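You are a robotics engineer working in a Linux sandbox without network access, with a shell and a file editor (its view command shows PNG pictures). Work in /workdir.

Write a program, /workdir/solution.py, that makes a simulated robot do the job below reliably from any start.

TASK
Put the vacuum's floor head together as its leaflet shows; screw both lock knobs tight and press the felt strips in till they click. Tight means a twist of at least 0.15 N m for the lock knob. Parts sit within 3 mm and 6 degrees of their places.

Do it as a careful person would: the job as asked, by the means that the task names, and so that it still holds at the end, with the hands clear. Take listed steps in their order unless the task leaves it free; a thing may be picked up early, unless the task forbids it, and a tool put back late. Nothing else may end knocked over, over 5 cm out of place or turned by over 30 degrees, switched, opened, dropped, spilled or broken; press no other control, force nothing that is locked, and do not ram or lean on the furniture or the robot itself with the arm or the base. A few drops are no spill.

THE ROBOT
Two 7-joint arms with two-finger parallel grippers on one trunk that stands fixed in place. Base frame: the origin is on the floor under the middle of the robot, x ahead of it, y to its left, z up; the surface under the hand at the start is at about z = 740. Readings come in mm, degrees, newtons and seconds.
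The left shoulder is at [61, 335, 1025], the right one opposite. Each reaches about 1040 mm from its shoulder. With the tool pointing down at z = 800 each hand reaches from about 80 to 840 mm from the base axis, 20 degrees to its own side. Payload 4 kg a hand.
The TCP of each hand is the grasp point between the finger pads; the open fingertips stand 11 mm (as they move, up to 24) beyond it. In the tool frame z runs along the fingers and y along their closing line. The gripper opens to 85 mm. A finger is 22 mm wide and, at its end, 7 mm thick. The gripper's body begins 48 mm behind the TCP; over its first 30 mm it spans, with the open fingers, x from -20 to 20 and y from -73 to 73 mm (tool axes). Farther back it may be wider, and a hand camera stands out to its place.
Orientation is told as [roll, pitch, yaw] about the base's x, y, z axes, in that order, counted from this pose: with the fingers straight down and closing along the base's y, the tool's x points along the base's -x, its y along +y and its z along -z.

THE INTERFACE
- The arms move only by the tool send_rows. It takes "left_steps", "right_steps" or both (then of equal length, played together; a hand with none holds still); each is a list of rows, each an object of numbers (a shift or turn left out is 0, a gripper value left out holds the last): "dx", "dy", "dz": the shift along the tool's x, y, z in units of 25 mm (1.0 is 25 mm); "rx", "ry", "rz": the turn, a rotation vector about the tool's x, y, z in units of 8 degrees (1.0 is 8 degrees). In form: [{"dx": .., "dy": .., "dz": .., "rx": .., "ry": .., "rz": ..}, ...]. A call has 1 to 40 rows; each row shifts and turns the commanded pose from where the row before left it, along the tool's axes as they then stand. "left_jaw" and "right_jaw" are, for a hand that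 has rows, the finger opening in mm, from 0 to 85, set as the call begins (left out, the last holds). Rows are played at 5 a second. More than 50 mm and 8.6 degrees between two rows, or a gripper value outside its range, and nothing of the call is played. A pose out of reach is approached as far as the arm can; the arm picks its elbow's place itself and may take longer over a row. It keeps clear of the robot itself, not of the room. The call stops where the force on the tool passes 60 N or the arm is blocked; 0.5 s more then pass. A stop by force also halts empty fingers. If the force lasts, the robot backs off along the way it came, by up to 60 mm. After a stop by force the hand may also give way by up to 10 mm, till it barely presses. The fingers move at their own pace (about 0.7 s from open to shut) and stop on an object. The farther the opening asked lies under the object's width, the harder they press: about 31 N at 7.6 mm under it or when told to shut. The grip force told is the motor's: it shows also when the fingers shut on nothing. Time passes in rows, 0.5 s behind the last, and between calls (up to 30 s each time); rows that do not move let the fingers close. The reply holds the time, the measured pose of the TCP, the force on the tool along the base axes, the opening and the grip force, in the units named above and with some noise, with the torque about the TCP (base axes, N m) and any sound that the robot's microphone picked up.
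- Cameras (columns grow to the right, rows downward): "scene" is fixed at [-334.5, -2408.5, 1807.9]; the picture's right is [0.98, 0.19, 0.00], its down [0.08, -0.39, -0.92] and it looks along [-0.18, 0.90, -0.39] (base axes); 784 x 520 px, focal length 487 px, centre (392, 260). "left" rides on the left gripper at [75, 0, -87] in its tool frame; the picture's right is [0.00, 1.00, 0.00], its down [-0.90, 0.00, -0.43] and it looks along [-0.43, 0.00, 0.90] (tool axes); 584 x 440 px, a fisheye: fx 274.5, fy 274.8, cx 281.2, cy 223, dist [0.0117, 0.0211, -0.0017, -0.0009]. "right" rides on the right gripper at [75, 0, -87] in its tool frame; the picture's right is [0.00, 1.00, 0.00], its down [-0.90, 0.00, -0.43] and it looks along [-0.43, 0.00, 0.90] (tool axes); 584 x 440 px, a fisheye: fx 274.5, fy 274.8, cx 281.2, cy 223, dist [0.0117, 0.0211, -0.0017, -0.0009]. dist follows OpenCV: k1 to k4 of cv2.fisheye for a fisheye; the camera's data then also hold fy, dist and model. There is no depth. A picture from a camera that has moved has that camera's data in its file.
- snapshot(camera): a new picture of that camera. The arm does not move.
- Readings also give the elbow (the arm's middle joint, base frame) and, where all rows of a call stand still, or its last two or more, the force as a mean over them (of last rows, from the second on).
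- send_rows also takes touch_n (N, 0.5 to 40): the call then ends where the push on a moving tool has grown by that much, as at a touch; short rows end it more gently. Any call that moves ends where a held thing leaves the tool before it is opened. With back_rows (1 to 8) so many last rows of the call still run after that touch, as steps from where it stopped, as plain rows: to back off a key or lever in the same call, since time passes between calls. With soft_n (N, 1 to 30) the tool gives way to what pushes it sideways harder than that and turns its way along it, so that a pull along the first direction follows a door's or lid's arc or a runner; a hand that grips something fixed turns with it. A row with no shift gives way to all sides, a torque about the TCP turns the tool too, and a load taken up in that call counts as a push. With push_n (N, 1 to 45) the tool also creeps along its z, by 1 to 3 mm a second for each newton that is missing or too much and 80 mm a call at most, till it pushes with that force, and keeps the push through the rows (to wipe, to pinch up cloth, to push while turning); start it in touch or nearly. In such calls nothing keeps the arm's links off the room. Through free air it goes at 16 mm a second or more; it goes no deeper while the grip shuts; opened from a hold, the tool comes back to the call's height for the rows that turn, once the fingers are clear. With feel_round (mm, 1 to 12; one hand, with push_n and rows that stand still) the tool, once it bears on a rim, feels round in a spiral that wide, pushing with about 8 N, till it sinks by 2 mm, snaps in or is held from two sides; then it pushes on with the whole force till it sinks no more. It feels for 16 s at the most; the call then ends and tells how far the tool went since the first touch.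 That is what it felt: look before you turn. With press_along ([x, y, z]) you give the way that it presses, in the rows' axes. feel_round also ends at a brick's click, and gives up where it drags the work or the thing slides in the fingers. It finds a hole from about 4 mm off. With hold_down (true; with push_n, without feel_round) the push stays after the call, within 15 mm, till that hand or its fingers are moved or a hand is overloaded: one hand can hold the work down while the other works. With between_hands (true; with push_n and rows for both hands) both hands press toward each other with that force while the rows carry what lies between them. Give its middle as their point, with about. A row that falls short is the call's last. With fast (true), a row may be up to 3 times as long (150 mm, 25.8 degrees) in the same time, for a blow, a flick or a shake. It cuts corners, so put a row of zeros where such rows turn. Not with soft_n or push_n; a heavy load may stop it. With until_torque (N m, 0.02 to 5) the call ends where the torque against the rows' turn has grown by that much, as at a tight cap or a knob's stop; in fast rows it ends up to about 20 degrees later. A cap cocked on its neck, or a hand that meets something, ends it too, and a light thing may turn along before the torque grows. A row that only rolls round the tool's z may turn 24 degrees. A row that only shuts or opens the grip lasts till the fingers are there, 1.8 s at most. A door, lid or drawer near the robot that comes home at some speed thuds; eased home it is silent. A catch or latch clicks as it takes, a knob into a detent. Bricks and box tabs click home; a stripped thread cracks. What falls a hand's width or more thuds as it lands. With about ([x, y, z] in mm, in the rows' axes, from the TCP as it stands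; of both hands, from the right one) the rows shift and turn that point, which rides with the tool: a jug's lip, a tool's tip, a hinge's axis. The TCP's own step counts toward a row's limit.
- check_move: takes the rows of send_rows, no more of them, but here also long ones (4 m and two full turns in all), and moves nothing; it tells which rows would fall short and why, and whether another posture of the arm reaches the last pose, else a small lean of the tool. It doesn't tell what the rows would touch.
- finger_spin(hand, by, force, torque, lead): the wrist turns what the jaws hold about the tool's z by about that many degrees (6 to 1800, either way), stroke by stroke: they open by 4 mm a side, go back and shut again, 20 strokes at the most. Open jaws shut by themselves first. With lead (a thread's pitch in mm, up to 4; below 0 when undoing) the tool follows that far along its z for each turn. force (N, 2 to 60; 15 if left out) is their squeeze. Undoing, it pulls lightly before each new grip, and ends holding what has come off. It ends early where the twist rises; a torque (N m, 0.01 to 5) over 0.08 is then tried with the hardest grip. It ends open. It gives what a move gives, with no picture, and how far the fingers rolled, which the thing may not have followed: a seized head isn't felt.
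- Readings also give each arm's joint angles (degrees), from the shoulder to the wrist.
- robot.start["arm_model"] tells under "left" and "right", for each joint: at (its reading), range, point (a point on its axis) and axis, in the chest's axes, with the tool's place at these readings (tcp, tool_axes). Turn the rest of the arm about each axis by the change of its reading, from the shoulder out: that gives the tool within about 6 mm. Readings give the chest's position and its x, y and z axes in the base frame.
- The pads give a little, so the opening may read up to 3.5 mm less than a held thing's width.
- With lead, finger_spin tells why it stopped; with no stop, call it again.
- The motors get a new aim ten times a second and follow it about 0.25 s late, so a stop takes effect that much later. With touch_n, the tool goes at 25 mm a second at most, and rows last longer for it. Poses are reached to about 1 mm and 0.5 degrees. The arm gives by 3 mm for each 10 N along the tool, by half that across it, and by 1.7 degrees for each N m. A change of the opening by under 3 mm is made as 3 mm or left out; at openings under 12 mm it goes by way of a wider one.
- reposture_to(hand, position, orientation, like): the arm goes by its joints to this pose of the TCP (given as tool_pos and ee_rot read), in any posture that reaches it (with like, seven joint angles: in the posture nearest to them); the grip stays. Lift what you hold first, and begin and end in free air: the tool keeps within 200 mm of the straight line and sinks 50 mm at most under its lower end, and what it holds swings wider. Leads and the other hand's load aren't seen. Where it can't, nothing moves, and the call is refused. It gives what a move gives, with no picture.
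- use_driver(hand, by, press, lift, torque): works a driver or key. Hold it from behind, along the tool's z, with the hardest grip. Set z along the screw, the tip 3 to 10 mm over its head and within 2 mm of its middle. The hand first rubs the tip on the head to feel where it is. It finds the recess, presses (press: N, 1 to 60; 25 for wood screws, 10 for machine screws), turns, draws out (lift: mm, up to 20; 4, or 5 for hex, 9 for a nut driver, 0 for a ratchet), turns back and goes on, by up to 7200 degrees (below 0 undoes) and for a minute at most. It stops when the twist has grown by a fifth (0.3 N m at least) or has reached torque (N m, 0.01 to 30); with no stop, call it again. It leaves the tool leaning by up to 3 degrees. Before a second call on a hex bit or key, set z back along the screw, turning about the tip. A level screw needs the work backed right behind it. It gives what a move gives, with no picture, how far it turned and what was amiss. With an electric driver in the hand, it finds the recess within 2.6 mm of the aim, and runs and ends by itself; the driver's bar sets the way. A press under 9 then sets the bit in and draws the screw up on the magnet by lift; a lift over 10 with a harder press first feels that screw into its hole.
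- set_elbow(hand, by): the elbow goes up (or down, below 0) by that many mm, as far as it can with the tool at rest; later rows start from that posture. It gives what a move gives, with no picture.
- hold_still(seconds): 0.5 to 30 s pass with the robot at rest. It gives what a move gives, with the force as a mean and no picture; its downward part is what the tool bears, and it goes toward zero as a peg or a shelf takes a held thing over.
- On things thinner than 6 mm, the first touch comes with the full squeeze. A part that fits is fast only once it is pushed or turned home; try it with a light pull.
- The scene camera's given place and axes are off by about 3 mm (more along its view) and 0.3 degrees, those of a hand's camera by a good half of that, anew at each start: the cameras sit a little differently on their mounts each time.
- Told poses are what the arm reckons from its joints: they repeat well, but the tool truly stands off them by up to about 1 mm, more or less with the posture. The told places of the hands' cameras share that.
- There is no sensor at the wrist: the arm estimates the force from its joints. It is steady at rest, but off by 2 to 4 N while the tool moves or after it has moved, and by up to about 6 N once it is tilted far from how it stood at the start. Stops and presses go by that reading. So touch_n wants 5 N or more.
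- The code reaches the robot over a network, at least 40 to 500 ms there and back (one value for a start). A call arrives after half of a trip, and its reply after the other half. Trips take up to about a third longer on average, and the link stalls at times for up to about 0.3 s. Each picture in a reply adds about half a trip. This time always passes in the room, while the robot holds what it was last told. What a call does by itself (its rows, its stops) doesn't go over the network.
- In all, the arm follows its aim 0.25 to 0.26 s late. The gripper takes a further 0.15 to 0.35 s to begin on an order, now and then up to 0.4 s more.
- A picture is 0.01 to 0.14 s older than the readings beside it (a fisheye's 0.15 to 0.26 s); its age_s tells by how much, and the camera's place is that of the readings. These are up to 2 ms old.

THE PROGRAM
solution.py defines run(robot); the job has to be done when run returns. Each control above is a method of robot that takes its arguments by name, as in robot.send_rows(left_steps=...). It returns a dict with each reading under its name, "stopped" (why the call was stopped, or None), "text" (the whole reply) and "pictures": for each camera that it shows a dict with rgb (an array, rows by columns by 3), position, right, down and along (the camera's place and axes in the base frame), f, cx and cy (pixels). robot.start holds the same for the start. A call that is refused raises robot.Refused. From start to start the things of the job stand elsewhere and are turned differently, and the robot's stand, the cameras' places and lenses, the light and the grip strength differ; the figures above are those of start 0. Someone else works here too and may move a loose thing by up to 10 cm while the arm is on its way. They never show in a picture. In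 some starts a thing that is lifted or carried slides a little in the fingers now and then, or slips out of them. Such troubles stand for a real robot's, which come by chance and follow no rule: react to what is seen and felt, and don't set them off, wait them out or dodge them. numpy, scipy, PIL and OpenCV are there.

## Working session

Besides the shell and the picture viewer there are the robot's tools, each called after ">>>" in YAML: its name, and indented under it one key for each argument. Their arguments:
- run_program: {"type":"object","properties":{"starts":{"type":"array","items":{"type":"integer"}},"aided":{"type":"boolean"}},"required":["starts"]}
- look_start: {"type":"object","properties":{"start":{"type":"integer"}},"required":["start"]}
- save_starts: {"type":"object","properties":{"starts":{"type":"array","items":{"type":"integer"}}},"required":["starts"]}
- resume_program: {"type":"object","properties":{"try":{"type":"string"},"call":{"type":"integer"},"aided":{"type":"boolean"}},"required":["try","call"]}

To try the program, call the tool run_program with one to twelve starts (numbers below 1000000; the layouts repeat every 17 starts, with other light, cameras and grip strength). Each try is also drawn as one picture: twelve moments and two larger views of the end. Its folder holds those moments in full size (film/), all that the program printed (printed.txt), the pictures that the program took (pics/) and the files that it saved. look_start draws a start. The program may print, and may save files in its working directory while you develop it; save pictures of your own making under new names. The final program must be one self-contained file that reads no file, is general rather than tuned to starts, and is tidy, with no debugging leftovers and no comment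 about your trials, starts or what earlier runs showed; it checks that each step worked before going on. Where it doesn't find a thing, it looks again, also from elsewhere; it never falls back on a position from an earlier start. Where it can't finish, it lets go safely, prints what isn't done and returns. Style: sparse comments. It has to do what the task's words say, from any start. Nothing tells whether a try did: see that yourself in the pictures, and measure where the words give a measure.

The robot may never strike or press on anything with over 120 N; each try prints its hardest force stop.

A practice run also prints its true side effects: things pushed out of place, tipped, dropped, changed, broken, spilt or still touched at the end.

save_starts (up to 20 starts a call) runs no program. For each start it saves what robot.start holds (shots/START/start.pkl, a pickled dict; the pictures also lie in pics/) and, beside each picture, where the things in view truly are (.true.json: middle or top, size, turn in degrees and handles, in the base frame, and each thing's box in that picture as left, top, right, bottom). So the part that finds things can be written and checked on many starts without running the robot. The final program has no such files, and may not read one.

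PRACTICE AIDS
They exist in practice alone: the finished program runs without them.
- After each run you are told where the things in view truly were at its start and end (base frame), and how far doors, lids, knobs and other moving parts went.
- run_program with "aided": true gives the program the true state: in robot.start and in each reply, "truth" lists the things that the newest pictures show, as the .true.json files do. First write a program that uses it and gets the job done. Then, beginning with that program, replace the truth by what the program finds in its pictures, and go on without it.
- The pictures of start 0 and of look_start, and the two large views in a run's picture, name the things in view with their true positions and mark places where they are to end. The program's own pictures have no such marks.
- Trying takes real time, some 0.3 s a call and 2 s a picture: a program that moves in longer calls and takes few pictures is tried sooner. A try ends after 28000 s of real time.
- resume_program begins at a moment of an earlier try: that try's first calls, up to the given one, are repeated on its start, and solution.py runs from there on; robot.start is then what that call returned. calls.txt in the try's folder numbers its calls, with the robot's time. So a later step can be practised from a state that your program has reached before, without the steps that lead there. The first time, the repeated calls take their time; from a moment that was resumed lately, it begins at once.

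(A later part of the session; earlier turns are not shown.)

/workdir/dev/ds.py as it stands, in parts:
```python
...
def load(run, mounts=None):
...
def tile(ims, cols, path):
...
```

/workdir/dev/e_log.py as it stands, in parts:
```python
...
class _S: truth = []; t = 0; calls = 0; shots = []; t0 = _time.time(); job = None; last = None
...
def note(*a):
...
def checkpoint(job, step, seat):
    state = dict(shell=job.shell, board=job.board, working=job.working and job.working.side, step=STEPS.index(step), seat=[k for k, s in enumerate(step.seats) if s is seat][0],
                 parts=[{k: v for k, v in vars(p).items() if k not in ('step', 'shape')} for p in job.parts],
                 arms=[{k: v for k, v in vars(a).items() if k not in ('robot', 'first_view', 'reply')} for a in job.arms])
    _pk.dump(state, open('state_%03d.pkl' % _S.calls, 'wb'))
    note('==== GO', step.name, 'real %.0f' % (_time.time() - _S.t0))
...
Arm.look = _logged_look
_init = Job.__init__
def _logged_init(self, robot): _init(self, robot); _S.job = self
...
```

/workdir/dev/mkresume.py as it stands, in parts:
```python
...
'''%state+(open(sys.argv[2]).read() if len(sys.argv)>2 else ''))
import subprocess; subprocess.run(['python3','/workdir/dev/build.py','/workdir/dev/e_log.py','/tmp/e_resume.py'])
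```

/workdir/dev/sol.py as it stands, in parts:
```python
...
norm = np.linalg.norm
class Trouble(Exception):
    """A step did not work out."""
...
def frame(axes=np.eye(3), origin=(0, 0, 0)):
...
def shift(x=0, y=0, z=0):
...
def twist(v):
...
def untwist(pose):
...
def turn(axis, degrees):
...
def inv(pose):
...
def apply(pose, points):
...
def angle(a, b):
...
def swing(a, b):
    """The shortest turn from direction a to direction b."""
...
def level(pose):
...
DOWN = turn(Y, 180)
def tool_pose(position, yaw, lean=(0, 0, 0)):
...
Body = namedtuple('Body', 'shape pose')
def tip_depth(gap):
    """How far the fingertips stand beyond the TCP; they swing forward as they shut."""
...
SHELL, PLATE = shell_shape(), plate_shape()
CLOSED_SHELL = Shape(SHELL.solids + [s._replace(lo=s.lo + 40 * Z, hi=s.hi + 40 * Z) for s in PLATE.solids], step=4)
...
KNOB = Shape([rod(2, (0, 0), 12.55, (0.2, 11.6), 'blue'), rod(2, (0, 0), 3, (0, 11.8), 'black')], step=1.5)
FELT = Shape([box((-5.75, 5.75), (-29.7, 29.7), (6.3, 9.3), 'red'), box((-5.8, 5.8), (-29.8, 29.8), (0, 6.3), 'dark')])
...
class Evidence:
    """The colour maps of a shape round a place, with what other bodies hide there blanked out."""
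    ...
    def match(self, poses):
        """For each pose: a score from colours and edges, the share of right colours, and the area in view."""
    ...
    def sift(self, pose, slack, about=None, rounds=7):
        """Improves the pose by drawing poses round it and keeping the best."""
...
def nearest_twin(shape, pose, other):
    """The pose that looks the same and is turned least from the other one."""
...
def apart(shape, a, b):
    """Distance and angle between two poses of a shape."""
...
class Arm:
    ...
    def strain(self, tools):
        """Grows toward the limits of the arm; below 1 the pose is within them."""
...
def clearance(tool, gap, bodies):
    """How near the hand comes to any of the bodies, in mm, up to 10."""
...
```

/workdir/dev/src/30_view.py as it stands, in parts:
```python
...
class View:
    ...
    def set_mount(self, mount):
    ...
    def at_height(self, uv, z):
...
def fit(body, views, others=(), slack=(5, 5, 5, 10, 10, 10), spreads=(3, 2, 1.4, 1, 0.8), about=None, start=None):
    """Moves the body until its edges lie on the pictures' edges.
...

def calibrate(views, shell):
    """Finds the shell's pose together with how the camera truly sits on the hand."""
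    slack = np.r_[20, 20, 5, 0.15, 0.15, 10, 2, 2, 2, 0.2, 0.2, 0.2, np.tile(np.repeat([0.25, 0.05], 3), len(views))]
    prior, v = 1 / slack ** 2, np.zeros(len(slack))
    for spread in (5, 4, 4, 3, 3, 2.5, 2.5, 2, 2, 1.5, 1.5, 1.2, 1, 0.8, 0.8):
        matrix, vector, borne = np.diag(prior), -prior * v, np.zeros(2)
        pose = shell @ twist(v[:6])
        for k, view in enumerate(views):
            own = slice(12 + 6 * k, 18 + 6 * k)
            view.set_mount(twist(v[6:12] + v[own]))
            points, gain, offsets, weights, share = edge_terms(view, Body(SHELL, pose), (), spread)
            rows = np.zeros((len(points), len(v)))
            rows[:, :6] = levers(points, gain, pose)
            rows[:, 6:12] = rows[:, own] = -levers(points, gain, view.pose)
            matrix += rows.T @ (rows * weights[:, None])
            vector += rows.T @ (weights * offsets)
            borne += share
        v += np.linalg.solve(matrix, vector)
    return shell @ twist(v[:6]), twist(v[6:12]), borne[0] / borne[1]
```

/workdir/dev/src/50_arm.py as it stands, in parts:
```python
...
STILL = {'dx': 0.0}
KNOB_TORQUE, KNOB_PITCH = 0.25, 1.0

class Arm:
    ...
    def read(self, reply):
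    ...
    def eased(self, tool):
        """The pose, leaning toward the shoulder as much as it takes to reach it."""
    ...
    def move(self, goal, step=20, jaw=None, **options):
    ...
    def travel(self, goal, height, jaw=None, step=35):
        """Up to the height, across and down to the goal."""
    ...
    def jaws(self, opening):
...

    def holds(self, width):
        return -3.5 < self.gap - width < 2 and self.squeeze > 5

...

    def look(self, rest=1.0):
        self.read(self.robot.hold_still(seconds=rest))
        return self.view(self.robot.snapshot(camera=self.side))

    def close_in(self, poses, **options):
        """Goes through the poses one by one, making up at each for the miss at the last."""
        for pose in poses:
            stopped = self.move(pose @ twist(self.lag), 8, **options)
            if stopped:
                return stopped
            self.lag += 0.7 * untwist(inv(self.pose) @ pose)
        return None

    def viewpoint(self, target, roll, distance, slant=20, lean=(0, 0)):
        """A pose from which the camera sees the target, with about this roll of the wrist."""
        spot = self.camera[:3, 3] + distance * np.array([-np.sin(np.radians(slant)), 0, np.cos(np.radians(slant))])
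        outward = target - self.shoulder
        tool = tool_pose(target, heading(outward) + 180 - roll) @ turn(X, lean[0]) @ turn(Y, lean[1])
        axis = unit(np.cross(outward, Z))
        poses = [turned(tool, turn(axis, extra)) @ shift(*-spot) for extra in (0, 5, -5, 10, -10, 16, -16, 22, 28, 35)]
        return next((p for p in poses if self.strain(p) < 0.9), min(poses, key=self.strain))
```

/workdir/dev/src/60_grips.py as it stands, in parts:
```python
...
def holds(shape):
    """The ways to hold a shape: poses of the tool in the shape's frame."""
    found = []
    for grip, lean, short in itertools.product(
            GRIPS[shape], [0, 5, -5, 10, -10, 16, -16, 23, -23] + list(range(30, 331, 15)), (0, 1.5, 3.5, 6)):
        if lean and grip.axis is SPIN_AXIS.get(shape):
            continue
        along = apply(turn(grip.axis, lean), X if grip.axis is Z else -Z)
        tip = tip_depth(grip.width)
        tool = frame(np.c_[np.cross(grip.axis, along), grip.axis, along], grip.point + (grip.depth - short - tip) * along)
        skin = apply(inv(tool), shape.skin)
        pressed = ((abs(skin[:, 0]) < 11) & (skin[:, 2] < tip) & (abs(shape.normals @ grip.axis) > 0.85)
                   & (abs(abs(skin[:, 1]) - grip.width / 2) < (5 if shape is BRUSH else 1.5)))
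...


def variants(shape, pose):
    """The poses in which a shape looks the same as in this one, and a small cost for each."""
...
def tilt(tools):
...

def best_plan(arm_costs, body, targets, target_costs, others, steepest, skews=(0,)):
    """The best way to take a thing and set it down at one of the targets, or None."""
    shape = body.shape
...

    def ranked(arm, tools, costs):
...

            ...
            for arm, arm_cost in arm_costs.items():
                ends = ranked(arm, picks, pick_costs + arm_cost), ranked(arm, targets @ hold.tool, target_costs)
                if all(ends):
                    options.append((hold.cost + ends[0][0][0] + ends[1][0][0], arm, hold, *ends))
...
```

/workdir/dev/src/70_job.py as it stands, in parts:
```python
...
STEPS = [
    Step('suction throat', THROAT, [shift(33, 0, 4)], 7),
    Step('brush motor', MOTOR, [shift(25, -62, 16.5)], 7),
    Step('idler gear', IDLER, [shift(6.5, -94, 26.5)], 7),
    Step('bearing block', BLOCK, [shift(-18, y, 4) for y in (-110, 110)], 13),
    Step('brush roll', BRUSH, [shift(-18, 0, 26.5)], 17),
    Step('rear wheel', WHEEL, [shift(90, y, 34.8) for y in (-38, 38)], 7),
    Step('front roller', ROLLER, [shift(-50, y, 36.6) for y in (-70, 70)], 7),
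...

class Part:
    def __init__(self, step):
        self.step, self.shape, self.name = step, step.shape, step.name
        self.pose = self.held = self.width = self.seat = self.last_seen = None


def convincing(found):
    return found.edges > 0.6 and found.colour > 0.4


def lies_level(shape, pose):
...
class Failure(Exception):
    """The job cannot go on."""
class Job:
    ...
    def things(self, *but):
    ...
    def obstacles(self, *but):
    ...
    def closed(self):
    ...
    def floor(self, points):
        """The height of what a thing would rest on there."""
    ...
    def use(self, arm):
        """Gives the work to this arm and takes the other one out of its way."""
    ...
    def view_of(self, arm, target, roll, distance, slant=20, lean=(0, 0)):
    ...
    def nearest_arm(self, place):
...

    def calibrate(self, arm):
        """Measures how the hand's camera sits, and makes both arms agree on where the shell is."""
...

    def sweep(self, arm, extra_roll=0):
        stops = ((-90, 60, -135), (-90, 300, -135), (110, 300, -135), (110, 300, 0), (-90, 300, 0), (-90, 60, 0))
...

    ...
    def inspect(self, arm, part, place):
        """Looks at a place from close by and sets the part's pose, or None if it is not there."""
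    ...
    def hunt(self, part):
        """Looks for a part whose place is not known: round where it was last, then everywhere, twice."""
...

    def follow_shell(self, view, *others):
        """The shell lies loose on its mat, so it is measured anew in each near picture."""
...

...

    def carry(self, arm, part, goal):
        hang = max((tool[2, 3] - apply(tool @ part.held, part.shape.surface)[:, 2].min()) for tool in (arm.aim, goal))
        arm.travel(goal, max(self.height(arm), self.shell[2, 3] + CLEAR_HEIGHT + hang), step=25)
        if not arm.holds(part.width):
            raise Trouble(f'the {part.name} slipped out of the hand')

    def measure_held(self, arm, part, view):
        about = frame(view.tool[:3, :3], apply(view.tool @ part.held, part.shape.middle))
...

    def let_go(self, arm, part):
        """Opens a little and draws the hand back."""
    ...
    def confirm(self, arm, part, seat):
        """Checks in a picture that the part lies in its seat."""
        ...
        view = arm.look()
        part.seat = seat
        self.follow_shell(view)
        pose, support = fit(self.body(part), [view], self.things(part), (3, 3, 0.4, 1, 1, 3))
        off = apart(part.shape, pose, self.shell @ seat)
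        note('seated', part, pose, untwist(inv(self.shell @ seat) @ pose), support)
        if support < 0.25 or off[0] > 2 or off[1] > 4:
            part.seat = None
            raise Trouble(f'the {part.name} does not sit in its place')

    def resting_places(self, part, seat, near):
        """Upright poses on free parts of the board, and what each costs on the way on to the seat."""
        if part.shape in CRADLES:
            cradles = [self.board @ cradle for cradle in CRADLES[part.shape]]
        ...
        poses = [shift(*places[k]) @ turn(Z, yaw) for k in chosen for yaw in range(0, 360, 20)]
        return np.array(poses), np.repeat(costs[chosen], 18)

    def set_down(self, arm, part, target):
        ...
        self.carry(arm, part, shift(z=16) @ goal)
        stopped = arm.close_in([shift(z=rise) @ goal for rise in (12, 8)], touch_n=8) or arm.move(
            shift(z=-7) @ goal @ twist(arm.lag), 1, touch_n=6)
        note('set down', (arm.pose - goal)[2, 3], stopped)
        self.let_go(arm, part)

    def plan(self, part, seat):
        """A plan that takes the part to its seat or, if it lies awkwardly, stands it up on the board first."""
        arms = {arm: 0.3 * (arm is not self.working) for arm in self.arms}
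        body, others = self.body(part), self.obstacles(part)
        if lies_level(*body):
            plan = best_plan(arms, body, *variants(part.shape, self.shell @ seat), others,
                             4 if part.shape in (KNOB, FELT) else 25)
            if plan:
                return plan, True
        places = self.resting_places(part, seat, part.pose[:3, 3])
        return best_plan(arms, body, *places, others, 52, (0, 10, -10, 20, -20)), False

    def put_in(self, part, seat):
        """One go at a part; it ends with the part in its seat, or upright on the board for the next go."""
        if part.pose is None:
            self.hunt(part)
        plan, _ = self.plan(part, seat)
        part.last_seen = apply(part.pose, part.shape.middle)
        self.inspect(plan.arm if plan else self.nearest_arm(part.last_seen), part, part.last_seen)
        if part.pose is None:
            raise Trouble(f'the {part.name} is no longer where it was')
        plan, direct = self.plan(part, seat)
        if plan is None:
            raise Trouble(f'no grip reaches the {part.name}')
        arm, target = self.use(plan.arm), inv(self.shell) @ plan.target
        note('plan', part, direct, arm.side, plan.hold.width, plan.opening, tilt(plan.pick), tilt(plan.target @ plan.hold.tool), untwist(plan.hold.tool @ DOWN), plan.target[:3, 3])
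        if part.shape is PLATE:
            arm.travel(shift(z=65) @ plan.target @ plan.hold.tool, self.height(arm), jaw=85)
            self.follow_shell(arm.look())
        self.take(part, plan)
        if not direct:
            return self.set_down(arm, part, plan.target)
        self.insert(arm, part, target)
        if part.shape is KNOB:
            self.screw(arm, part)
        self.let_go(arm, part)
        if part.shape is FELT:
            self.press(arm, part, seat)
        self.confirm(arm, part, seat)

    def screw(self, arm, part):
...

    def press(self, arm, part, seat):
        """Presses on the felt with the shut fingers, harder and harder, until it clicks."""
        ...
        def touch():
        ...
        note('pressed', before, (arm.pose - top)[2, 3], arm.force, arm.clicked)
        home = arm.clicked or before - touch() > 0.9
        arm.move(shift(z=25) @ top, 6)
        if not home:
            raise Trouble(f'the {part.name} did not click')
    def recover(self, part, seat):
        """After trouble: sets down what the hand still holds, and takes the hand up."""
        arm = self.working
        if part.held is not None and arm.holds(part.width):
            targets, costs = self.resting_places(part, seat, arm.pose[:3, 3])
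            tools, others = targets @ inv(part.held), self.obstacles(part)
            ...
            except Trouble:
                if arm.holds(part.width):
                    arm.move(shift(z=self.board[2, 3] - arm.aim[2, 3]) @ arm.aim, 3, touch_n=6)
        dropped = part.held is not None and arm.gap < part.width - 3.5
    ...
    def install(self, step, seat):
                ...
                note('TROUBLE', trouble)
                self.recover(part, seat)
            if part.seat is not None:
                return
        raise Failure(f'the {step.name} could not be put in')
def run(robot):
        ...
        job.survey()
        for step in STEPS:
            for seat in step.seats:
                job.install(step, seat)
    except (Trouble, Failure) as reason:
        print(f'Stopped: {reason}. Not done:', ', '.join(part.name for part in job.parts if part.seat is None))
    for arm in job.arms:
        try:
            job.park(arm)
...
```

```bash
cd /workdir/dev; python3 - <<'EOF'
def sub(p, old, new, cnt=1):
    s=open(p).read()
    assert s.count(old)>=1, (p, old[:60])
    open(p,'w').write(s.replace(old,new))
def cut(p, a, b, new):
    s=open(p).read(); i=s.index(a); j=s.index(b,i) if b else len(s)
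    open(p,'w').write(s[:i]+new+s[j:])
A='src/50_arm.py'; G='src/60_grips.py'; J='src/70_job.py'; V='src/30_view.py'
sub(A,"KNOB_TORQUE, KNOB_PITCH = 0.25, 1.0","KNOB_PITCH = 1.0")
cut(A,"    def holds(self, width):","    def look(",'''    def holds(self, width, askew=False):
        return -3.5 < self.gap - width < (9 if askew else 2) and self.squeeze > 5

    def spin(self, degrees, torque):
        self.read(self.robot.finger_spin(hand=self.side, by=degrees, torque=torque,
                                         lead=KNOB_PITCH if degrees > 0 else -KNOB_PITCH))
        self.aim = self.pose
        return self.reply['fingers rolled'], self.reply['stopped'] or ''

''')
cut(A,"    def close_in(","    def viewpoint(",'''    def close_in(self, poses, step=8, **options):
        """Goes through the poses one by one, making up at each for the miss at the last."""
        for pose in poses:
            stopped = self.move(pose @ twist(self.lag), step, **options)
            if stopped:
                return stopped
            self.lag = np.clip(self.lag + 0.7 * untwist(inv(self.pose) @ pose), -MOST_LAG, MOST_LAG)
        return None

''')
sub(A,"KNOB_PITCH = 1.0","KNOB_PITCH = 1.0\nMOST_LAG = np.array([2, 2, 1.5, 0.7, 0.7, 0.7])")
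sub(V,"def calibrate(views, shell):","def calibrate(views, shell, height_slack=5):")
sub(V,"np.r_[20, 20, 5, 0.15, 0.15, 10,","np.r_[20, 20, height_slack, 0.15, 0.15, 10,")
sub(V,"    slack = np.r_[20, 20, height_slack, 0.15, 0.15, 10, 2, 2, 2, 0.2, 0.2, 0.2, np.tile(","    slack = np.r_[20, 20, height_slack, 0.15, 0.15, 10, 2, 2, 2, 0.2, 0.2, 0.2,\n                  np.tile(")
sub(G,"(0, 1.5, 3.5, 6)):","(0, 1.5, 3, 4.5, 6)):")
sub(G,"def best_plan(arm_costs, body, targets, target_costs, others, steepest, skews=(0,)):\n    \"\"\"The best way to take a thing and set it down at one of the targets, or None.\"\"\"",
      "def best_plan(arm_costs, body, targets, target_costs, others, failed, steepest, skews=(0,)):\n    \"\"\"The best way to take a thing and set it down at one of the targets, unlike the failed plans; or None.\"\"\"")
sub(G,"""                ends = ranked(arm, picks, pick_costs + arm_cost), ranked(arm, targets @ hold.tool, target_costs)
""","""                again = sum((picks[:, :3, :3] * old.pick[:3, :3]).sum((1, 2)) > 2.9 for old in failed if old.arm is arm)
                ends = ranked(arm, picks, pick_costs + arm_cost + again), ranked(arm, targets @ hold.tool, target_costs)
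""")
sub(J,"for y in (-38, 38)], 7)","for y in (-38, 38)], 30)")
cut(J,"class Part:","def convincing(",'''class Part:
    def __init__(self, step):
        self.step, self.shape, self.name = step, step.shape, step.name
        self.pose = self.held = self.width = self.seat = self.last_seen = None
        self.fast, self.turned, self.failed = not step.rest, 0, []


''')
cut(J,"    def calibrate(self, arm):","    def sweep(",'''    def feel_height(self, arm):
        """The shell's height, from a touch on its floor."""
        spot = tool_pose(apply(self.shell, (-25, 0, 3.2 + tip_depth(0))), 180)
        arm.travel(shift(z=10) @ spot, self.height(arm), jaw=0)
        arm.move(shift(z=-8) @ spot, 1, touch_n=6)
        return self.shell[2, 3] + (arm.pose - spot)[2, 3]

    def calibrate(self, arm):
        """Measures how the hand's camera sits, and makes both arms agree on where the shell is."""
        sweep = ((140, (0, 0)), (90, (18, 0)), (30, (0, -20)), (-30, (0, 18)), (-90, (18, 0)), (-140, (-15, -15)))
        views = [self.view_of(arm, apply(self.shell, (10, 0, 27)), arm.out * roll, 215, 15, lean) for roll, lean in sweep]
        shell, arm.mount, support = max((calibrate(views, self.shell @ shift(*nudge)) for nudge in (
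            (0, 0, 0), (2, 2, 0), (-2, -2, 0))), key=lambda result: result[2])
        if support < 0.4:
            raise Trouble(f'the {arm.side} camera could not be calibrated')
        if arm is self.arms[0]:
            self.shell = level(shell)
        rise = self.feel_height(arm) - shell[2, 3]
        note('floor touch', rise, untwist(arm.mount), support)
        if abs(rise) < 3:
            shell, arm.mount, support = calibrate(views, shift(z=rise) @ shell, 0.1)
        if arm is self.arms[0]:
            self.shell = self.board = level(shell)
        arm.offset = (self.shell - shell)[:3, 3]
        arm.aim, arm.pose = shift(*arm.offset) @ arm.aim, shift(*arm.offset) @ arm.pose
        for view in views:
            view.told = shift(*arm.offset) @ view.told
            view.set_mount(arm.mount)
        note('calibrated', arm.side, untwist(arm.mount), arm.offset, support, self.shell)
        return views

''')
cut(J,"    def follow_shell(","    def carry(",'''    def shell_body(self):
        return Body(CLOSED_SHELL if self.closed() else SHELL, self.shell)

    def seated(self):
        """The parts that lie in the shell in plain view."""
        return [part for part in self.parts if part.seat is not None and (part.step.rest or not self.closed())]

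    def follow_shell(self, view, *others):
        """The shell lies loose on its mat, so it is measured anew in each near picture."""
        others = [*others, *map(self.body, self.seated())]
        about = frame(origin=view.at_height(view.centre, self.shell[2, 3] + 30))
        pose, support = fit(self.shell_body(), [view], others, (3, 3, 0.4, 0.12, 0.12, 1.5),
                            (5, 4, 3, 2, 1.4, 1, 0.8, 0.8), about)
        note('shell', untwist(inv(self.shell) @ pose), support, pose)
        if support < 0.35:
            raise Trouble('the shell is no longer where it was')
        self.shell = about @ swing(pose[:3, 2], Z) @ inv(about) @ pose

    def review(self):
        """Looks over the work afresh: where the shell lies, and whether its parts are still in."""
        shape, middle = self.shell_body().shape, apply(self.shell, (10, 0, 27))
        views = [self.view_of(self.working, middle, roll, 230, 12) for roll in (-70, 70)]
        evidence = Evidence(shape, middle, views, [], reach=110)
        poses = np.array([shift(x, y) @ self.shell @ turn(Z, yaw) for x, y, yaw in itertools.product(
            range(-100, 101, 25), range(-100, 101, 25), range(-40, 41, 20))])
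        moved = evidence.sift(poses[evidence.match(poses)[0].argmax()], (15, 15, 0.1, 0.1, 0.1, 10), rounds=10)
        others = [self.body(part) for part in self.seated()]
        pose, support = max((fit(Body(shape, pose), views, others, (4, 4, 0.4, 0.1, 0.1, 2), (5, 4, 3, 2, 1.4, 1, 0.8))
                             for pose in (self.shell, moved)), key=lambda result: result[1])
        note('review', untwist(inv(self.shell) @ moved), untwist(inv(self.shell) @ pose), support, pose)
        if support < 0.35:
            raise Failure('the shell was lost from sight')
        self.shell = level(pose)
        for part in self.seated():
            evidence = self.evidence(part, self.shell @ part.seat, views)
            pose, support = fit(self.body(part), views, evidence.others, (1, 1, 0.4, 1, 1, 1), (2, 1.4, 1, 0.8))
            _, (colour,), (area,) = evidence.match(pose[None])
            note('  still in', part, support, colour, area)

    # Taking and putting

    def grasp(self, part, plan):
        arm, hold = self.use(plan.arm), plan.hold
        tips = apply(plan.pick, (0, 0, tip_depth(plan.opening)))[2]
        standoff = max(25, (self.shell[2, 3] + 58 - tips) / -plan.pick[2, 2])
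        arm.travel(arm.eased(plan.pick @ shift(z=-standoff)), self.height(arm), jaw=85)
        view = arm.look()
        evidence = self.evidence(part, part.pose, [view])
        pose, edges = fit(self.body(part), [view], evidence.others, (2, 2, 0.4, 0.5, 0.5, 2))
        colour = evidence.match(pose[None])[1][0]
        note('before grip', part, pose, colour, edges, apart(part.shape, pose, part.pose))
        if evidence.views and (edges < 0.3 or colour < 0 or apart(part.shape, pose, part.pose)[0] > 4):
            raise Trouble(f'the {part.name} is no longer where it was')
        pick = pose @ inv(part.pose) @ plan.pick
        part.pose = pose
        arm.jaws(plan.opening)
        stopped = arm.move(pick @ shift(z=-14), 5, touch_n=10) or arm.close_in(
            [pick @ shift(z=-d) for d in (9, 5, 2, 0)], touch_n=8)
        if hold.feel and not stopped:
            stopped = arm.move(arm.aim @ shift(z=hold.feel), 0.5, touch_n=5)
        miss = untwist(inv(arm.pose) @ pick)
        note('at grip', miss, stopped)
        if norm(miss[:3]) > 2.8:
            raise Trouble(f'something is in the way at the {part.name}')
        arm.jaws(max(0, hold.width - 8))
        miss = untwist(inv(arm.pose) @ pick)
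        note('gripped', arm.gap, arm.squeeze, arm.force, miss)
        if not arm.holds(hold.width, askew=True):
            raise Trouble(f'the {part.name} was not gripped well')
        part.held, part.pose = twist(miss * (1, 0, 1, 0, 1, 0)) @ inv(hold.tool), None
        part.width, arm.clicked = hold.width, False

    def lift(self, arm, part):
        self.measure_held(part, arm.look(), (2, 1, 0.3, 0.5, 0.7, 0.7))
        part.fast, part.turned = not part.step.rest, 0
        stopped = arm.move(shift(z=14) @ arm.aim, 4, touch_n=15)
        if stopped:
            raise Trouble(f'the {part.name} did not come up: {stopped}')
        self.check_grip(arm, part)

    @staticmethod
    def check_grip(arm, part):
        if not arm.holds(part.width):
            raise Trouble(f'the {part.name} slipped in the hand')

''')
cut(J,"        if not arm.holds(part.width):\n            raise Trouble(f'the {part.name} slipped out of the hand')\n\n    def measure_held","    def let_go(",'''        self.check_grip(arm, part)

    @staticmethod
    def measure_held(part, view, slack):
        about = frame(view.tool[:3, :3], apply(view.tool @ part.held, part.shape.middle))
        pose, support = fit(Body(part.shape, view.tool @ part.held), [view], (), slack, about=about)
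        note('in hand', part, pose, untwist(inv(about) @ pose @ inv(view.tool @ part.held) @ about), support)
        part.held = inv(view.tool) @ pose

    def insert(self, arm, part, seat):
        """Lets the held part down into its seat, trying a little to each side where it meets the rim."""
        entry, rest = part.step.entry, part.step.rest
        hover = max(entry + 14, 48 - apply(seat, part.shape.surface)[:, 2].min())

        def goal(rise):
            return shift(z=rise) @ self.shell @ seat @ inv(part.held)

        def height():
            return (arm.pose - goal(0))[2, 3]

        self.carry(arm, part, goal(hover))
        for aside in ((0, 0), (-1.2, 0), (1.2, 0), (0, 1.2), (0, -1.2), (-2.4, 0), (2.4, 0)):
            view = arm.look()
            self.measure_held(part, view, (1, 1, 1, 0.5, 1.5, 0.7))
            if part.shape is not PLATE:
                self.follow_shell(view, Body(part.shape, view.tool @ part.held))
            near = [goal(rise) @ shift(*aside) for rise in np.linspace(hover - 3, entry + 2, 4)]
            inside = [goal(rise) @ shift(*aside) for rise in [*np.arange(entry - 6, rest + 8, -7), rest - 5]]
            stopped = arm.close_in(near, touch_n=8)
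            note('at entry', untwist(inv(arm.pose) @ near[-1]), stopped)
            stopped = stopped or arm.close_in(inside, 1, touch_n=7)
            note('down', aside, height(), arm.force, untwist(inv(arm.pose) @ goal(0)), stopped)
            if rest + 1.5 < height() < entry + 2:
                stopped = arm.move(shift(z=rest - 6 - height()) @ arm.aim, 1, touch_n=9)
                note('down again', height(), arm.force, untwist(inv(arm.pose) @ goal(0)), stopped)
            self.check_grip(arm, part)
            if height() < rest + 1.5:
                return
            arm.move(shift(z=max(hover - height(), 3)) @ arm.aim, 4)
        raise Trouble(f'the {part.name} does not go into its seat')

''')
sub(J,"""        part.seat = seat
        self.follow_shell(view)
        pose, support = fit(self.body(part), [view], self.things(part), (3, 3, 0.4, 1, 1, 3))
        off = apart(part.shape, pose, self.shell @ seat)
        note('seated', part, pose, untwist(inv(self.shell @ seat) @ pose), support)
        if support < 0.25 or off[0] > 2 or off[1] > 4:
            part.seat = None
            raise Trouble(f'the {part.name} does not sit in its place')
""","""        part.seat = seat
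        try:
            self.follow_shell(view)
            pose, support = fit(self.body(part), [view], self.things(part), (3, 3, 0.4, 1, 1, 3))
            off = apart(part.shape, pose, self.shell @ seat)
            note('seated', part, pose, untwist(inv(self.shell @ seat) @ pose), support)
            if support < 0.25 or off[0] > 2 or off[1] > 4:
                raise Trouble(f'the {part.name} does not sit in its place')
        except Trouble:
            part.seat = None
            raise
""")
sub(J,"""        return np.array(poses), np.repeat(costs[chosen], 18)
""","""        costs = np.repeat(costs[chosen], 18)
        if part.shape is FELT:
            # A strip may be let go leaning and just over the board: it falls flat.
            poses = [pose @ shift(z=5) @ turn(Y, lean) for lean in (0, 20, -20) for pose in poses]
            costs = np.r_[costs, costs + 1.2, costs + 1.2]
        return np.array(poses), costs
""")
sub(J,"""        stopped = arm.close_in([shift(z=rise) @ goal for rise in (12, 8)], touch_n=8) or arm.move(
            shift(z=-7) @ goal @ twist(arm.lag), 1, touch_n=6)
""","""        stopped = arm.close_in([shift(z=rise) @ goal for rise in (12, 8, 5)], 3, touch_n=8) or arm.move(
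            shift(z=-12) @ goal @ twist(arm.lag), 1, touch_n=6)
        if stopped:
            arm.move(shift(z=1.5) @ arm.aim)
""")
cut(J,"    def plan(self, part, seat):","    def press(",'''    def plan(self, part, seat):
        """A plan that takes the part to its seat or, if it lies awkwardly, stands it up on the board first."""
        arms = {arm: 0.3 * (arm is not self.working) for arm in self.arms}
        body, others = self.body(part), self.obstacles(part)
        if lies_level(*body):
            plan = best_plan(arms, body, *variants(part.shape, self.shell @ seat), others, part.failed,
                             4 if part.step.rest else 25)
            if plan:
                return plan, True
        places = self.resting_places(part, seat, part.pose[:3, 3])
        return best_plan(arms, body, *places, others, part.failed, 52, (0, 10, -10, 20, -20)), False

    def rests_at(self, part, seat):
        """Does the part lie in the seat, or on it and still to be fastened?"""
        place = self.shell @ seat
        off = untwist(inv(place) @ nearest_twin(part.shape, part.pose, place))
        return norm(off[:2]) < 2 and -2 < off[2] < 2 + part.step.rest * (not part.fast) and norm(off[3:]) < 4

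    def put_in(self, part, seat):
        """One go at a part; it ends with the part in its seat, or upright on the board for the next go."""
        if part.pose is None:
            self.hunt(part)
        plan, _ = self.plan(part, seat)
        part.last_seen = apply(part.pose, part.shape.middle)
        self.inspect(plan.arm if plan else self.nearest_arm(part.last_seen), part, part.last_seen)
        if part.pose is None:
            raise Trouble(f'the {part.name} is no longer where it was')
        there = self.rests_at(part, seat)
        if there and part.fast:
            part.seat = seat
            return
        plan, direct = self.plan(part, seat)
        if plan is None:
            raise Trouble(f'no grip reaches the {part.name}')
        arm, target = self.use(plan.arm), inv(self.shell) @ plan.target
        note('plan', part, direct, arm.side, plan.hold.width, plan.opening, tilt(plan.pick), tilt(plan.target @ plan.hold.tool), untwist(plan.hold.tool @ DOWN), plan.target[:3, 3])
        part.failed.append(plan)
        if part.shape is PLATE:
            arm.travel(shift(z=65) @ plan.target @ plan.hold.tool, self.height(arm), jaw=85)
            self.follow_shell(arm.look())
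        self.grasp(part, plan)
        if not there:
            self.lift(arm, part)
            if not direct:
                self.set_down(arm, part, plan.target)
                part.failed.pop()
                return
            self.insert(arm, part, target)
        if part.shape is KNOB:
            self.screw(arm, part)
        self.let_go(arm, part)
        if part.shape is FELT:
            self.press(arm, part, seat)
        self.confirm(arm, part, seat)

    @staticmethod
    def screw(arm, part):
        """Turns the knob down its stud until it is tight; one that jams early is undone and started again."""
        for _ in range(6):
            rolled, stopped = arm.spin(1800, 0.22)
            part.turned += rolled
            note('spin', rolled, stopped, arm.pose[:3, 3])
            if 'torque' in stopped and part.turned > 1500:
                note('spin', *arm.spin(20, 0.32))
                part.fast = True
                return
            if 'torque' in stopped:
                arm.spin(-part.turned - 180, 0.32)
                part.turned = 0
            elif stopped or part.turned > 3500:
                break
        raise Trouble(f'the {part.name} did not get tight')

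''')
sub(J,"""        home = arm.clicked or before - touch() > 0.9
        arm.move(shift(z=25) @ top, 6)
        if not home:""","""        part.fast = arm.clicked or before - touch() > 0.9
        arm.move(shift(z=25) @ top, 6)
        if not part.fast:""")
sub(J,"        if part.held is not None and arm.holds(part.width):\n            targets","        if part.held is not None and arm.holds(part.width, askew=True):\n            targets")
sub(J,"                if arm.holds(part.width):\n                    arm.move(shift(z=self.board","                if arm.holds(part.width, askew=True):\n                    arm.move(shift(z=self.board")
sub(J,"""                self.recover(part, seat)
            if part.seat is not None:""","""                self.recover(part, seat)
                self.review()
            if part.seat is not None:""")
sub(J,"""        for step in STEPS:
            for seat in step.seats:""","""        for step in STEPS:
            if step.shape is PLATE:
                job.review()
            for seat in step.seats:""")
sub(J,"""    for arm in job.arms:
        try:""","""    else:
        job.review()
    for arm in job.arms:
        try:""")
# logger: trace of every move, and the true place in the hand
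L='e_log.py'
sub(L,"_init = Job.__init__",'''_TRACE = open('trace.txt', 'w')
_play = Arm.play
def _logged_play(self, poses, jaw=None, **o):
    r = _play(self, poses, jaw, **o); np.set_printoptions(precision=2, suppress=True, linewidth=250)
    print('#%d' % _S.calls, self.side, len(poses), 'to', poses[-1][:3, 3], 'aim', (self.aim - poses[-1])[:3, 3], 'at', (self.pose - poses[-1])[:3, 3], untwist(self.pose @ inv(poses[-1]))[3:],
          'lag', self.lag[:3], 'F', self.force, 'q', self.reply[self.side + '_joint angles'], 'STOP' if r else '', file=_TRACE, flush=True)
    return r
Arm.play = _logged_play
_mh = Job.measure_held
def _logged_mh(part, view, *a):
    ts = [np.array(t['centre'], float) for t in _S.truth if t['name'] == part.name]
    if ts: note('true in hand', apply(inv(view.tool), min(ts, key=lambda c: norm(c - view.tool[:3, 3]))))
    return _mh(part, view, *a)
Job.measure_held = staticmethod(_logged_mh)
_init = Job.__init__''')
sub(L,"if k not in ('step', 'shape')}","if k not in ('step', 'shape', 'failed')}")
EOF
python3 build.py e_log.py; cat mkresume.py; cat > t_state.py <<'EOF'
from ds import *
sol.note=lambda *a: None
def restore(path):
    st=pickle.load(open(path,'rb')); n=int(path.split('start')[1].split('/')[0])%17
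    class R: start=pickle.load(open(f'/workdir/shots/{n}/start.pkl','rb'))
    job=Job(R); job.shell,job.board=st['shell'],st['board']
    for p,d in zip(job.parts,st['parts']): vars(p).update(d)
    job.working=[a for a in job.arms if a.side==st['working']][0]
    return job,STEPS[st['step']],STEPS[st['step']].seats[st['seat']]
if __name__=='__main__':
    job,step,seat=restore(sys.argv[1])
    for p in job.parts:
        if p.step is step and p.seat is None and p.pose is not None:
            t0=time.time(); plan,direct=job.plan(p,seat)
            print(p.name,p.pose[:3,3],direct,plan and (plan.arm.side,plan.hold.width,plan.hold.cost,plan.opening,tilt(plan.pick),tilt(plan.target@plan.hold.tool),angle(plan.target[:3,2],Z),plan.target[:3,3]),time.time()-t0)
EOF
python3 t_state.py ../runs/013_start40/state_590.pkl
```

```text
import sys, base64
# usage: mkresume.py state.pkl body.py  -> builds solution.py that restores the job and calls _go(job, state)
state=base64.b64encode(open(sys.argv[1],'rb').read()).decode()
open('/tmp/e_resume.py','w').write('''
import base64 as _b64
_STATE = _pk.loads(_b64.b64decode(%r))
def _restore(robot):
    job = Job.__new__(Job); _S.job = job; job.robot = robot; job.arms = []
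    for d in _STATE['arms']:
        a = Arm.__new__(Arm); a.__dict__.update(d); a.robot = robot; job.arms.append(a)
    job.parts = [Part(step) for step in STEPS for _ in step.seats]
    for p, d in zip(job.parts, _STATE['parts']): p.__dict__.update(d)
    job.shell, job.board = _STATE['shell'], _STATE['board']
    job.working = next(a for a in job.arms if a.side == _STATE['working'])
    job.__dict__.update(_STATE.get('more', {}))
    r = robot.hold_still(seconds=0.5)
    for a in job.arms: a.read(r)
    return job
def _main(robot): _go(_restore(robot))
def _go(job):
    for k, step in enumerate(STEPS):
        for j, seat in enumerate(step.seats):
            if (k, j) >= (_STATE['step'], _STATE['seat']): job.install(step, seat)
    for arm in job.arms: job.park(arm)
'''%state+(open(sys.argv[2]).read() if len(sys.argv)>2 else ''))
import subprocess; subprocess.run(['python3','/workdir/dev/build.py','/workdir/dev/e_log.py','/tmp/e_resume.py'])
felt strip [276.88 392.62 745.73] False None 0.43231964111328125
```

```bash
cd /workdir/dev; cat > /tmp/dbg.py <<'EOF'
import sys; sys.path.insert(0,'/workdir/dev')
from t_state import *
job,step,seat=restore('../runs/013_start40/state_590.pkl')
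p=[p for p in job.parts if p.step is step and p.seat is None][0]
print(p.pose, apply(p.pose,p.shape.middle))
body,others=job.body(p),job.obstacles(p)
src,_=variants(FELT,p.pose)
for h in holds(FELT):
    for s in src:
        t=s@h.tool
        if tilt(t)<53 and tilt(h.tool)<80:
            print(h.width,'%.2f'%h.cost,'pick tilt %.0f place %.0f'%(tilt(t),tilt(h.tool)),'strain',[round(float(a.strain(t)),2) for a in job.arms],[round(float(clearance(t,h.width+6,[o])),1) for o in others[-3:-1]])
EOF
python3 /tmp/dbg.py
```

```text
[[  0.    -0.02  -1.   276.88]
 [  0.     1.    -0.02 392.62]
 [  1.    -0.     0.   745.73]
 [  0.     0.     0.     1.  ]] [272.23 392.52 745.74]
59.7 0.75 pick tilt 45 place 45 strain [2.8, 1.75] [8.2, -3.2]
59.7 0.75 pick tilt 45 place 45 strain [2.8, 1.75] [8.2, -3.2]
59.7 0.93 pick tilt 45 place 45 strain [2.81, 1.76] [9.6, -2.2]
59.7 0.93 pick tilt 45 place 45 strain [2.81, 1.76] [9.6, -2.2]
59.7 1.24 pick tilt 45 place 45 strain [2.81, 1.77] [10.0, -1.1]
59.7 1.24 pick tilt 45 place 45 strain [2.81, 1.77] [10.0, -1.1]
59.7 1.80 pick tilt 45 place 45 strain [2.82, 1.78] [10.0, -0.0]
59.7 1.80 pick tilt 45 place 45 strain [2.82, 1.78] [10.0, -0.0]
59.7 1.98 pick tilt 45 place 45 strain [2.82, 1.78] [10.0, 1.0]
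59.7 1.98 pick tilt 45 place 45 strain [2.82, 1.78] [10.0, 1.0]
59.7 0.72 pick tilt 30 place 60 strain [2.78, 1.23] [6.1, -1.2]
59.7 0.72 pick tilt 30 place 60 strain [2.78, 1.23] [6.1, -1.2]
59.7 0.96 pick tilt 30 place 60 strain [2.78, 1.24] [7.1, 0.1]
59.7 0.96 pick tilt 30 place 60 strain [2.78, 1.24] [7.1, 0.1]
59.7 1.24 pick tilt 30 place 60 strain [2.78, 1.24] [8.3, 1.4]
59.7 1.24 pick tilt 30 place 60 strain [2.78, 1.24] [8.3, 1.4]
59.7 1.60 pick tilt 30 place 60 strain [2.79, 1.25] [9.6, 2.7]
59.7 1.60 pick tilt 30 place 60 strain [2.79, 1.25] [9.6, 2.7]
59.7 0.75 pick tilt 15 place 75 strain [2.13, 1.14] [5.3, 1.4]
59.7 0.75 pick tilt 15 place 75 strain [2.13, 1.14] [5.3, 1.4]
59.7 0.96 pick tilt 15 place 75 strain [2.13, 1.14] [5.7, 2.8]
59.7 0.96 pick tilt 15 place 75 strain [2.13, 1.14] [5.7, 2.8]
59.7 1.23 pick tilt 15 place 75 strain [2.13, 1.14] [6.1, 4.3]
59.7 1.23 pick tilt 15 place 75 strain [2.13, 1.14] [6.1, 4.3]
59.7 1.60 pick tilt 15 place 75 strain [2.13, 1.14] [6.9, 5.7]
59.7 1.60 pick tilt 15 place 75 strain [2.13, 1.14] [6.9, 5.7]
59.7 1.96 pick tilt 15 place 75 strain [2.13, 1.14] [7.8, 7.2]
59.7 1.96 pick tilt 15 place 75 strain [2.13, 1.14] [7.8, 7.2]
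59.7 0.75 pick tilt 15 place 75 strain [2.13, 1.14] [5.3, 1.4]
59.7 0.75 pick tilt 15 place 75 strain [2.13, 1.14] [5.3, 1.4]
59.7 0.96 pick tilt 15 place 75 strain [2.13, 1.14] [5.7, 2.8]
59.7 0.96 pick tilt 15 place 75 strain [2.13, 1.14] [5.7, 2.8]
59.7 1.23 pick tilt 15 place 75 strain [2.13, 1.14] [6.1, 4.3]
59.7 1.23 pick tilt 15 place 75 strain [2.13, 1.14] [6.1, 4.3]
59.7 1.60 pick tilt 15 place 75 strain [2.13, 1.14] [6.9, 5.7]
59.7 1.60 pick tilt 15 place 75 strain [2.13, 1.14] [6.9, 5.7]
59.7 1.96 pick tilt 15 place 75 strain [2.13, 1.14] [7.8, 7.2]
59.7 1.96 pick tilt 15 place 75 strain [2.13, 1.14] [7.8, 7.2]
59.7 0.72 pick tilt 30 place 60 strain [2.78, 1.23] [6.1, -1.2]
59.7 0.72 pick tilt 30 place 60 strain [2.78, 1.23] [6.1, -1.2]
59.7 0.96 pick tilt 30 place 60 strain [2.78, 1.24] [7.1, 0.1]
59.7 0.96 pick tilt 30 place 60 strain [2.78, 1.24] [7.1, 0.1]
59.7 1.24 pick tilt 30 place 60 strain [2.78, 1.24] [8.3, 1.4]
59.7 1.24 pick tilt 30 place 60 strain [2.78, 1.24] [8.3, 1.4]
59.7 1.60 pick tilt 30 place 60 strain [2.79, 1.25] [9.6, 2.7]
59.7 1.60 pick tilt 30 place 60 strain [2.79, 1.25] [9.6, 2.7]
59.7 0.75 pick tilt 45 place 45 strain [2.8, 1.75] [8.2, -3.2]
59.7 0.75 pick tilt 45 place 45 strain [2.8, 1.75] [8.2, -3.2]
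59.7 0.93 pick tilt 45 place 45 strain [2.81, 1.76] [9.6, -2.2]
59.7 0.93 pick tilt 45 place 45 strain [2.81, 1.76] [9.6, -2.2]
59.7 1.24 pick tilt 45 place 45 strain [2.81, 1.77] [10.0, -1.1]
59.7 1.24 pick tilt 45 place 45 strain [2.81, 1.77] [10.0, -1.1]
59.7 1.80 pick tilt 45 place 45 strain [2.82, 1.78] [10.0, -0.0]
59.7 1.80 pick tilt 45 place 45 strain [2.82, 1.78] [10.0, -0.0]
59.7 1.98 pick tilt 45 place 45 strain [2.82, 1.78] [10.0, 1.0]
59.7 1.98 pick tilt 45 place 45 strain [2.82, 1.78] [10.0, 1.0]
```

```bash
cd /workdir/dev; ls; wc -l src/*.py
```

```text
both.sh
build.py
cam.py
crop.py
ds.py
e1.py
e2.py
e3.py
e4.py
e5.py
e6.py
e_log.py
eng0.py
fit_parts.py
fit_plate.py
fit_shell.py
lib0.py
log.txt
mkresume.py
mont.py
mounts.pkl
ortho.py
samples.pkl
shellfit.pkl
sol.py
src
t1.py
t_bias.py
t_cal.py
t_cal2.py
t_close.py
t_edge.py
t_felt.py
t_gmm.py
t_knob.py
t_lab.py
t_lab2.py
t_mot.py
t_odds.py
t_plan.py
t_sc.py
t_shell.py
t_spots.py
t_state.py
t_survey.py
  102 src/10_geometry.py
  271 src/20_shapes.py
   44 src/25_colours.py
  227 src/30_view.py
  195 src/40_find.py
  180 src/50_arm.py
  107 src/60_grips.py
  583 src/70_job.py
 1709 total
```

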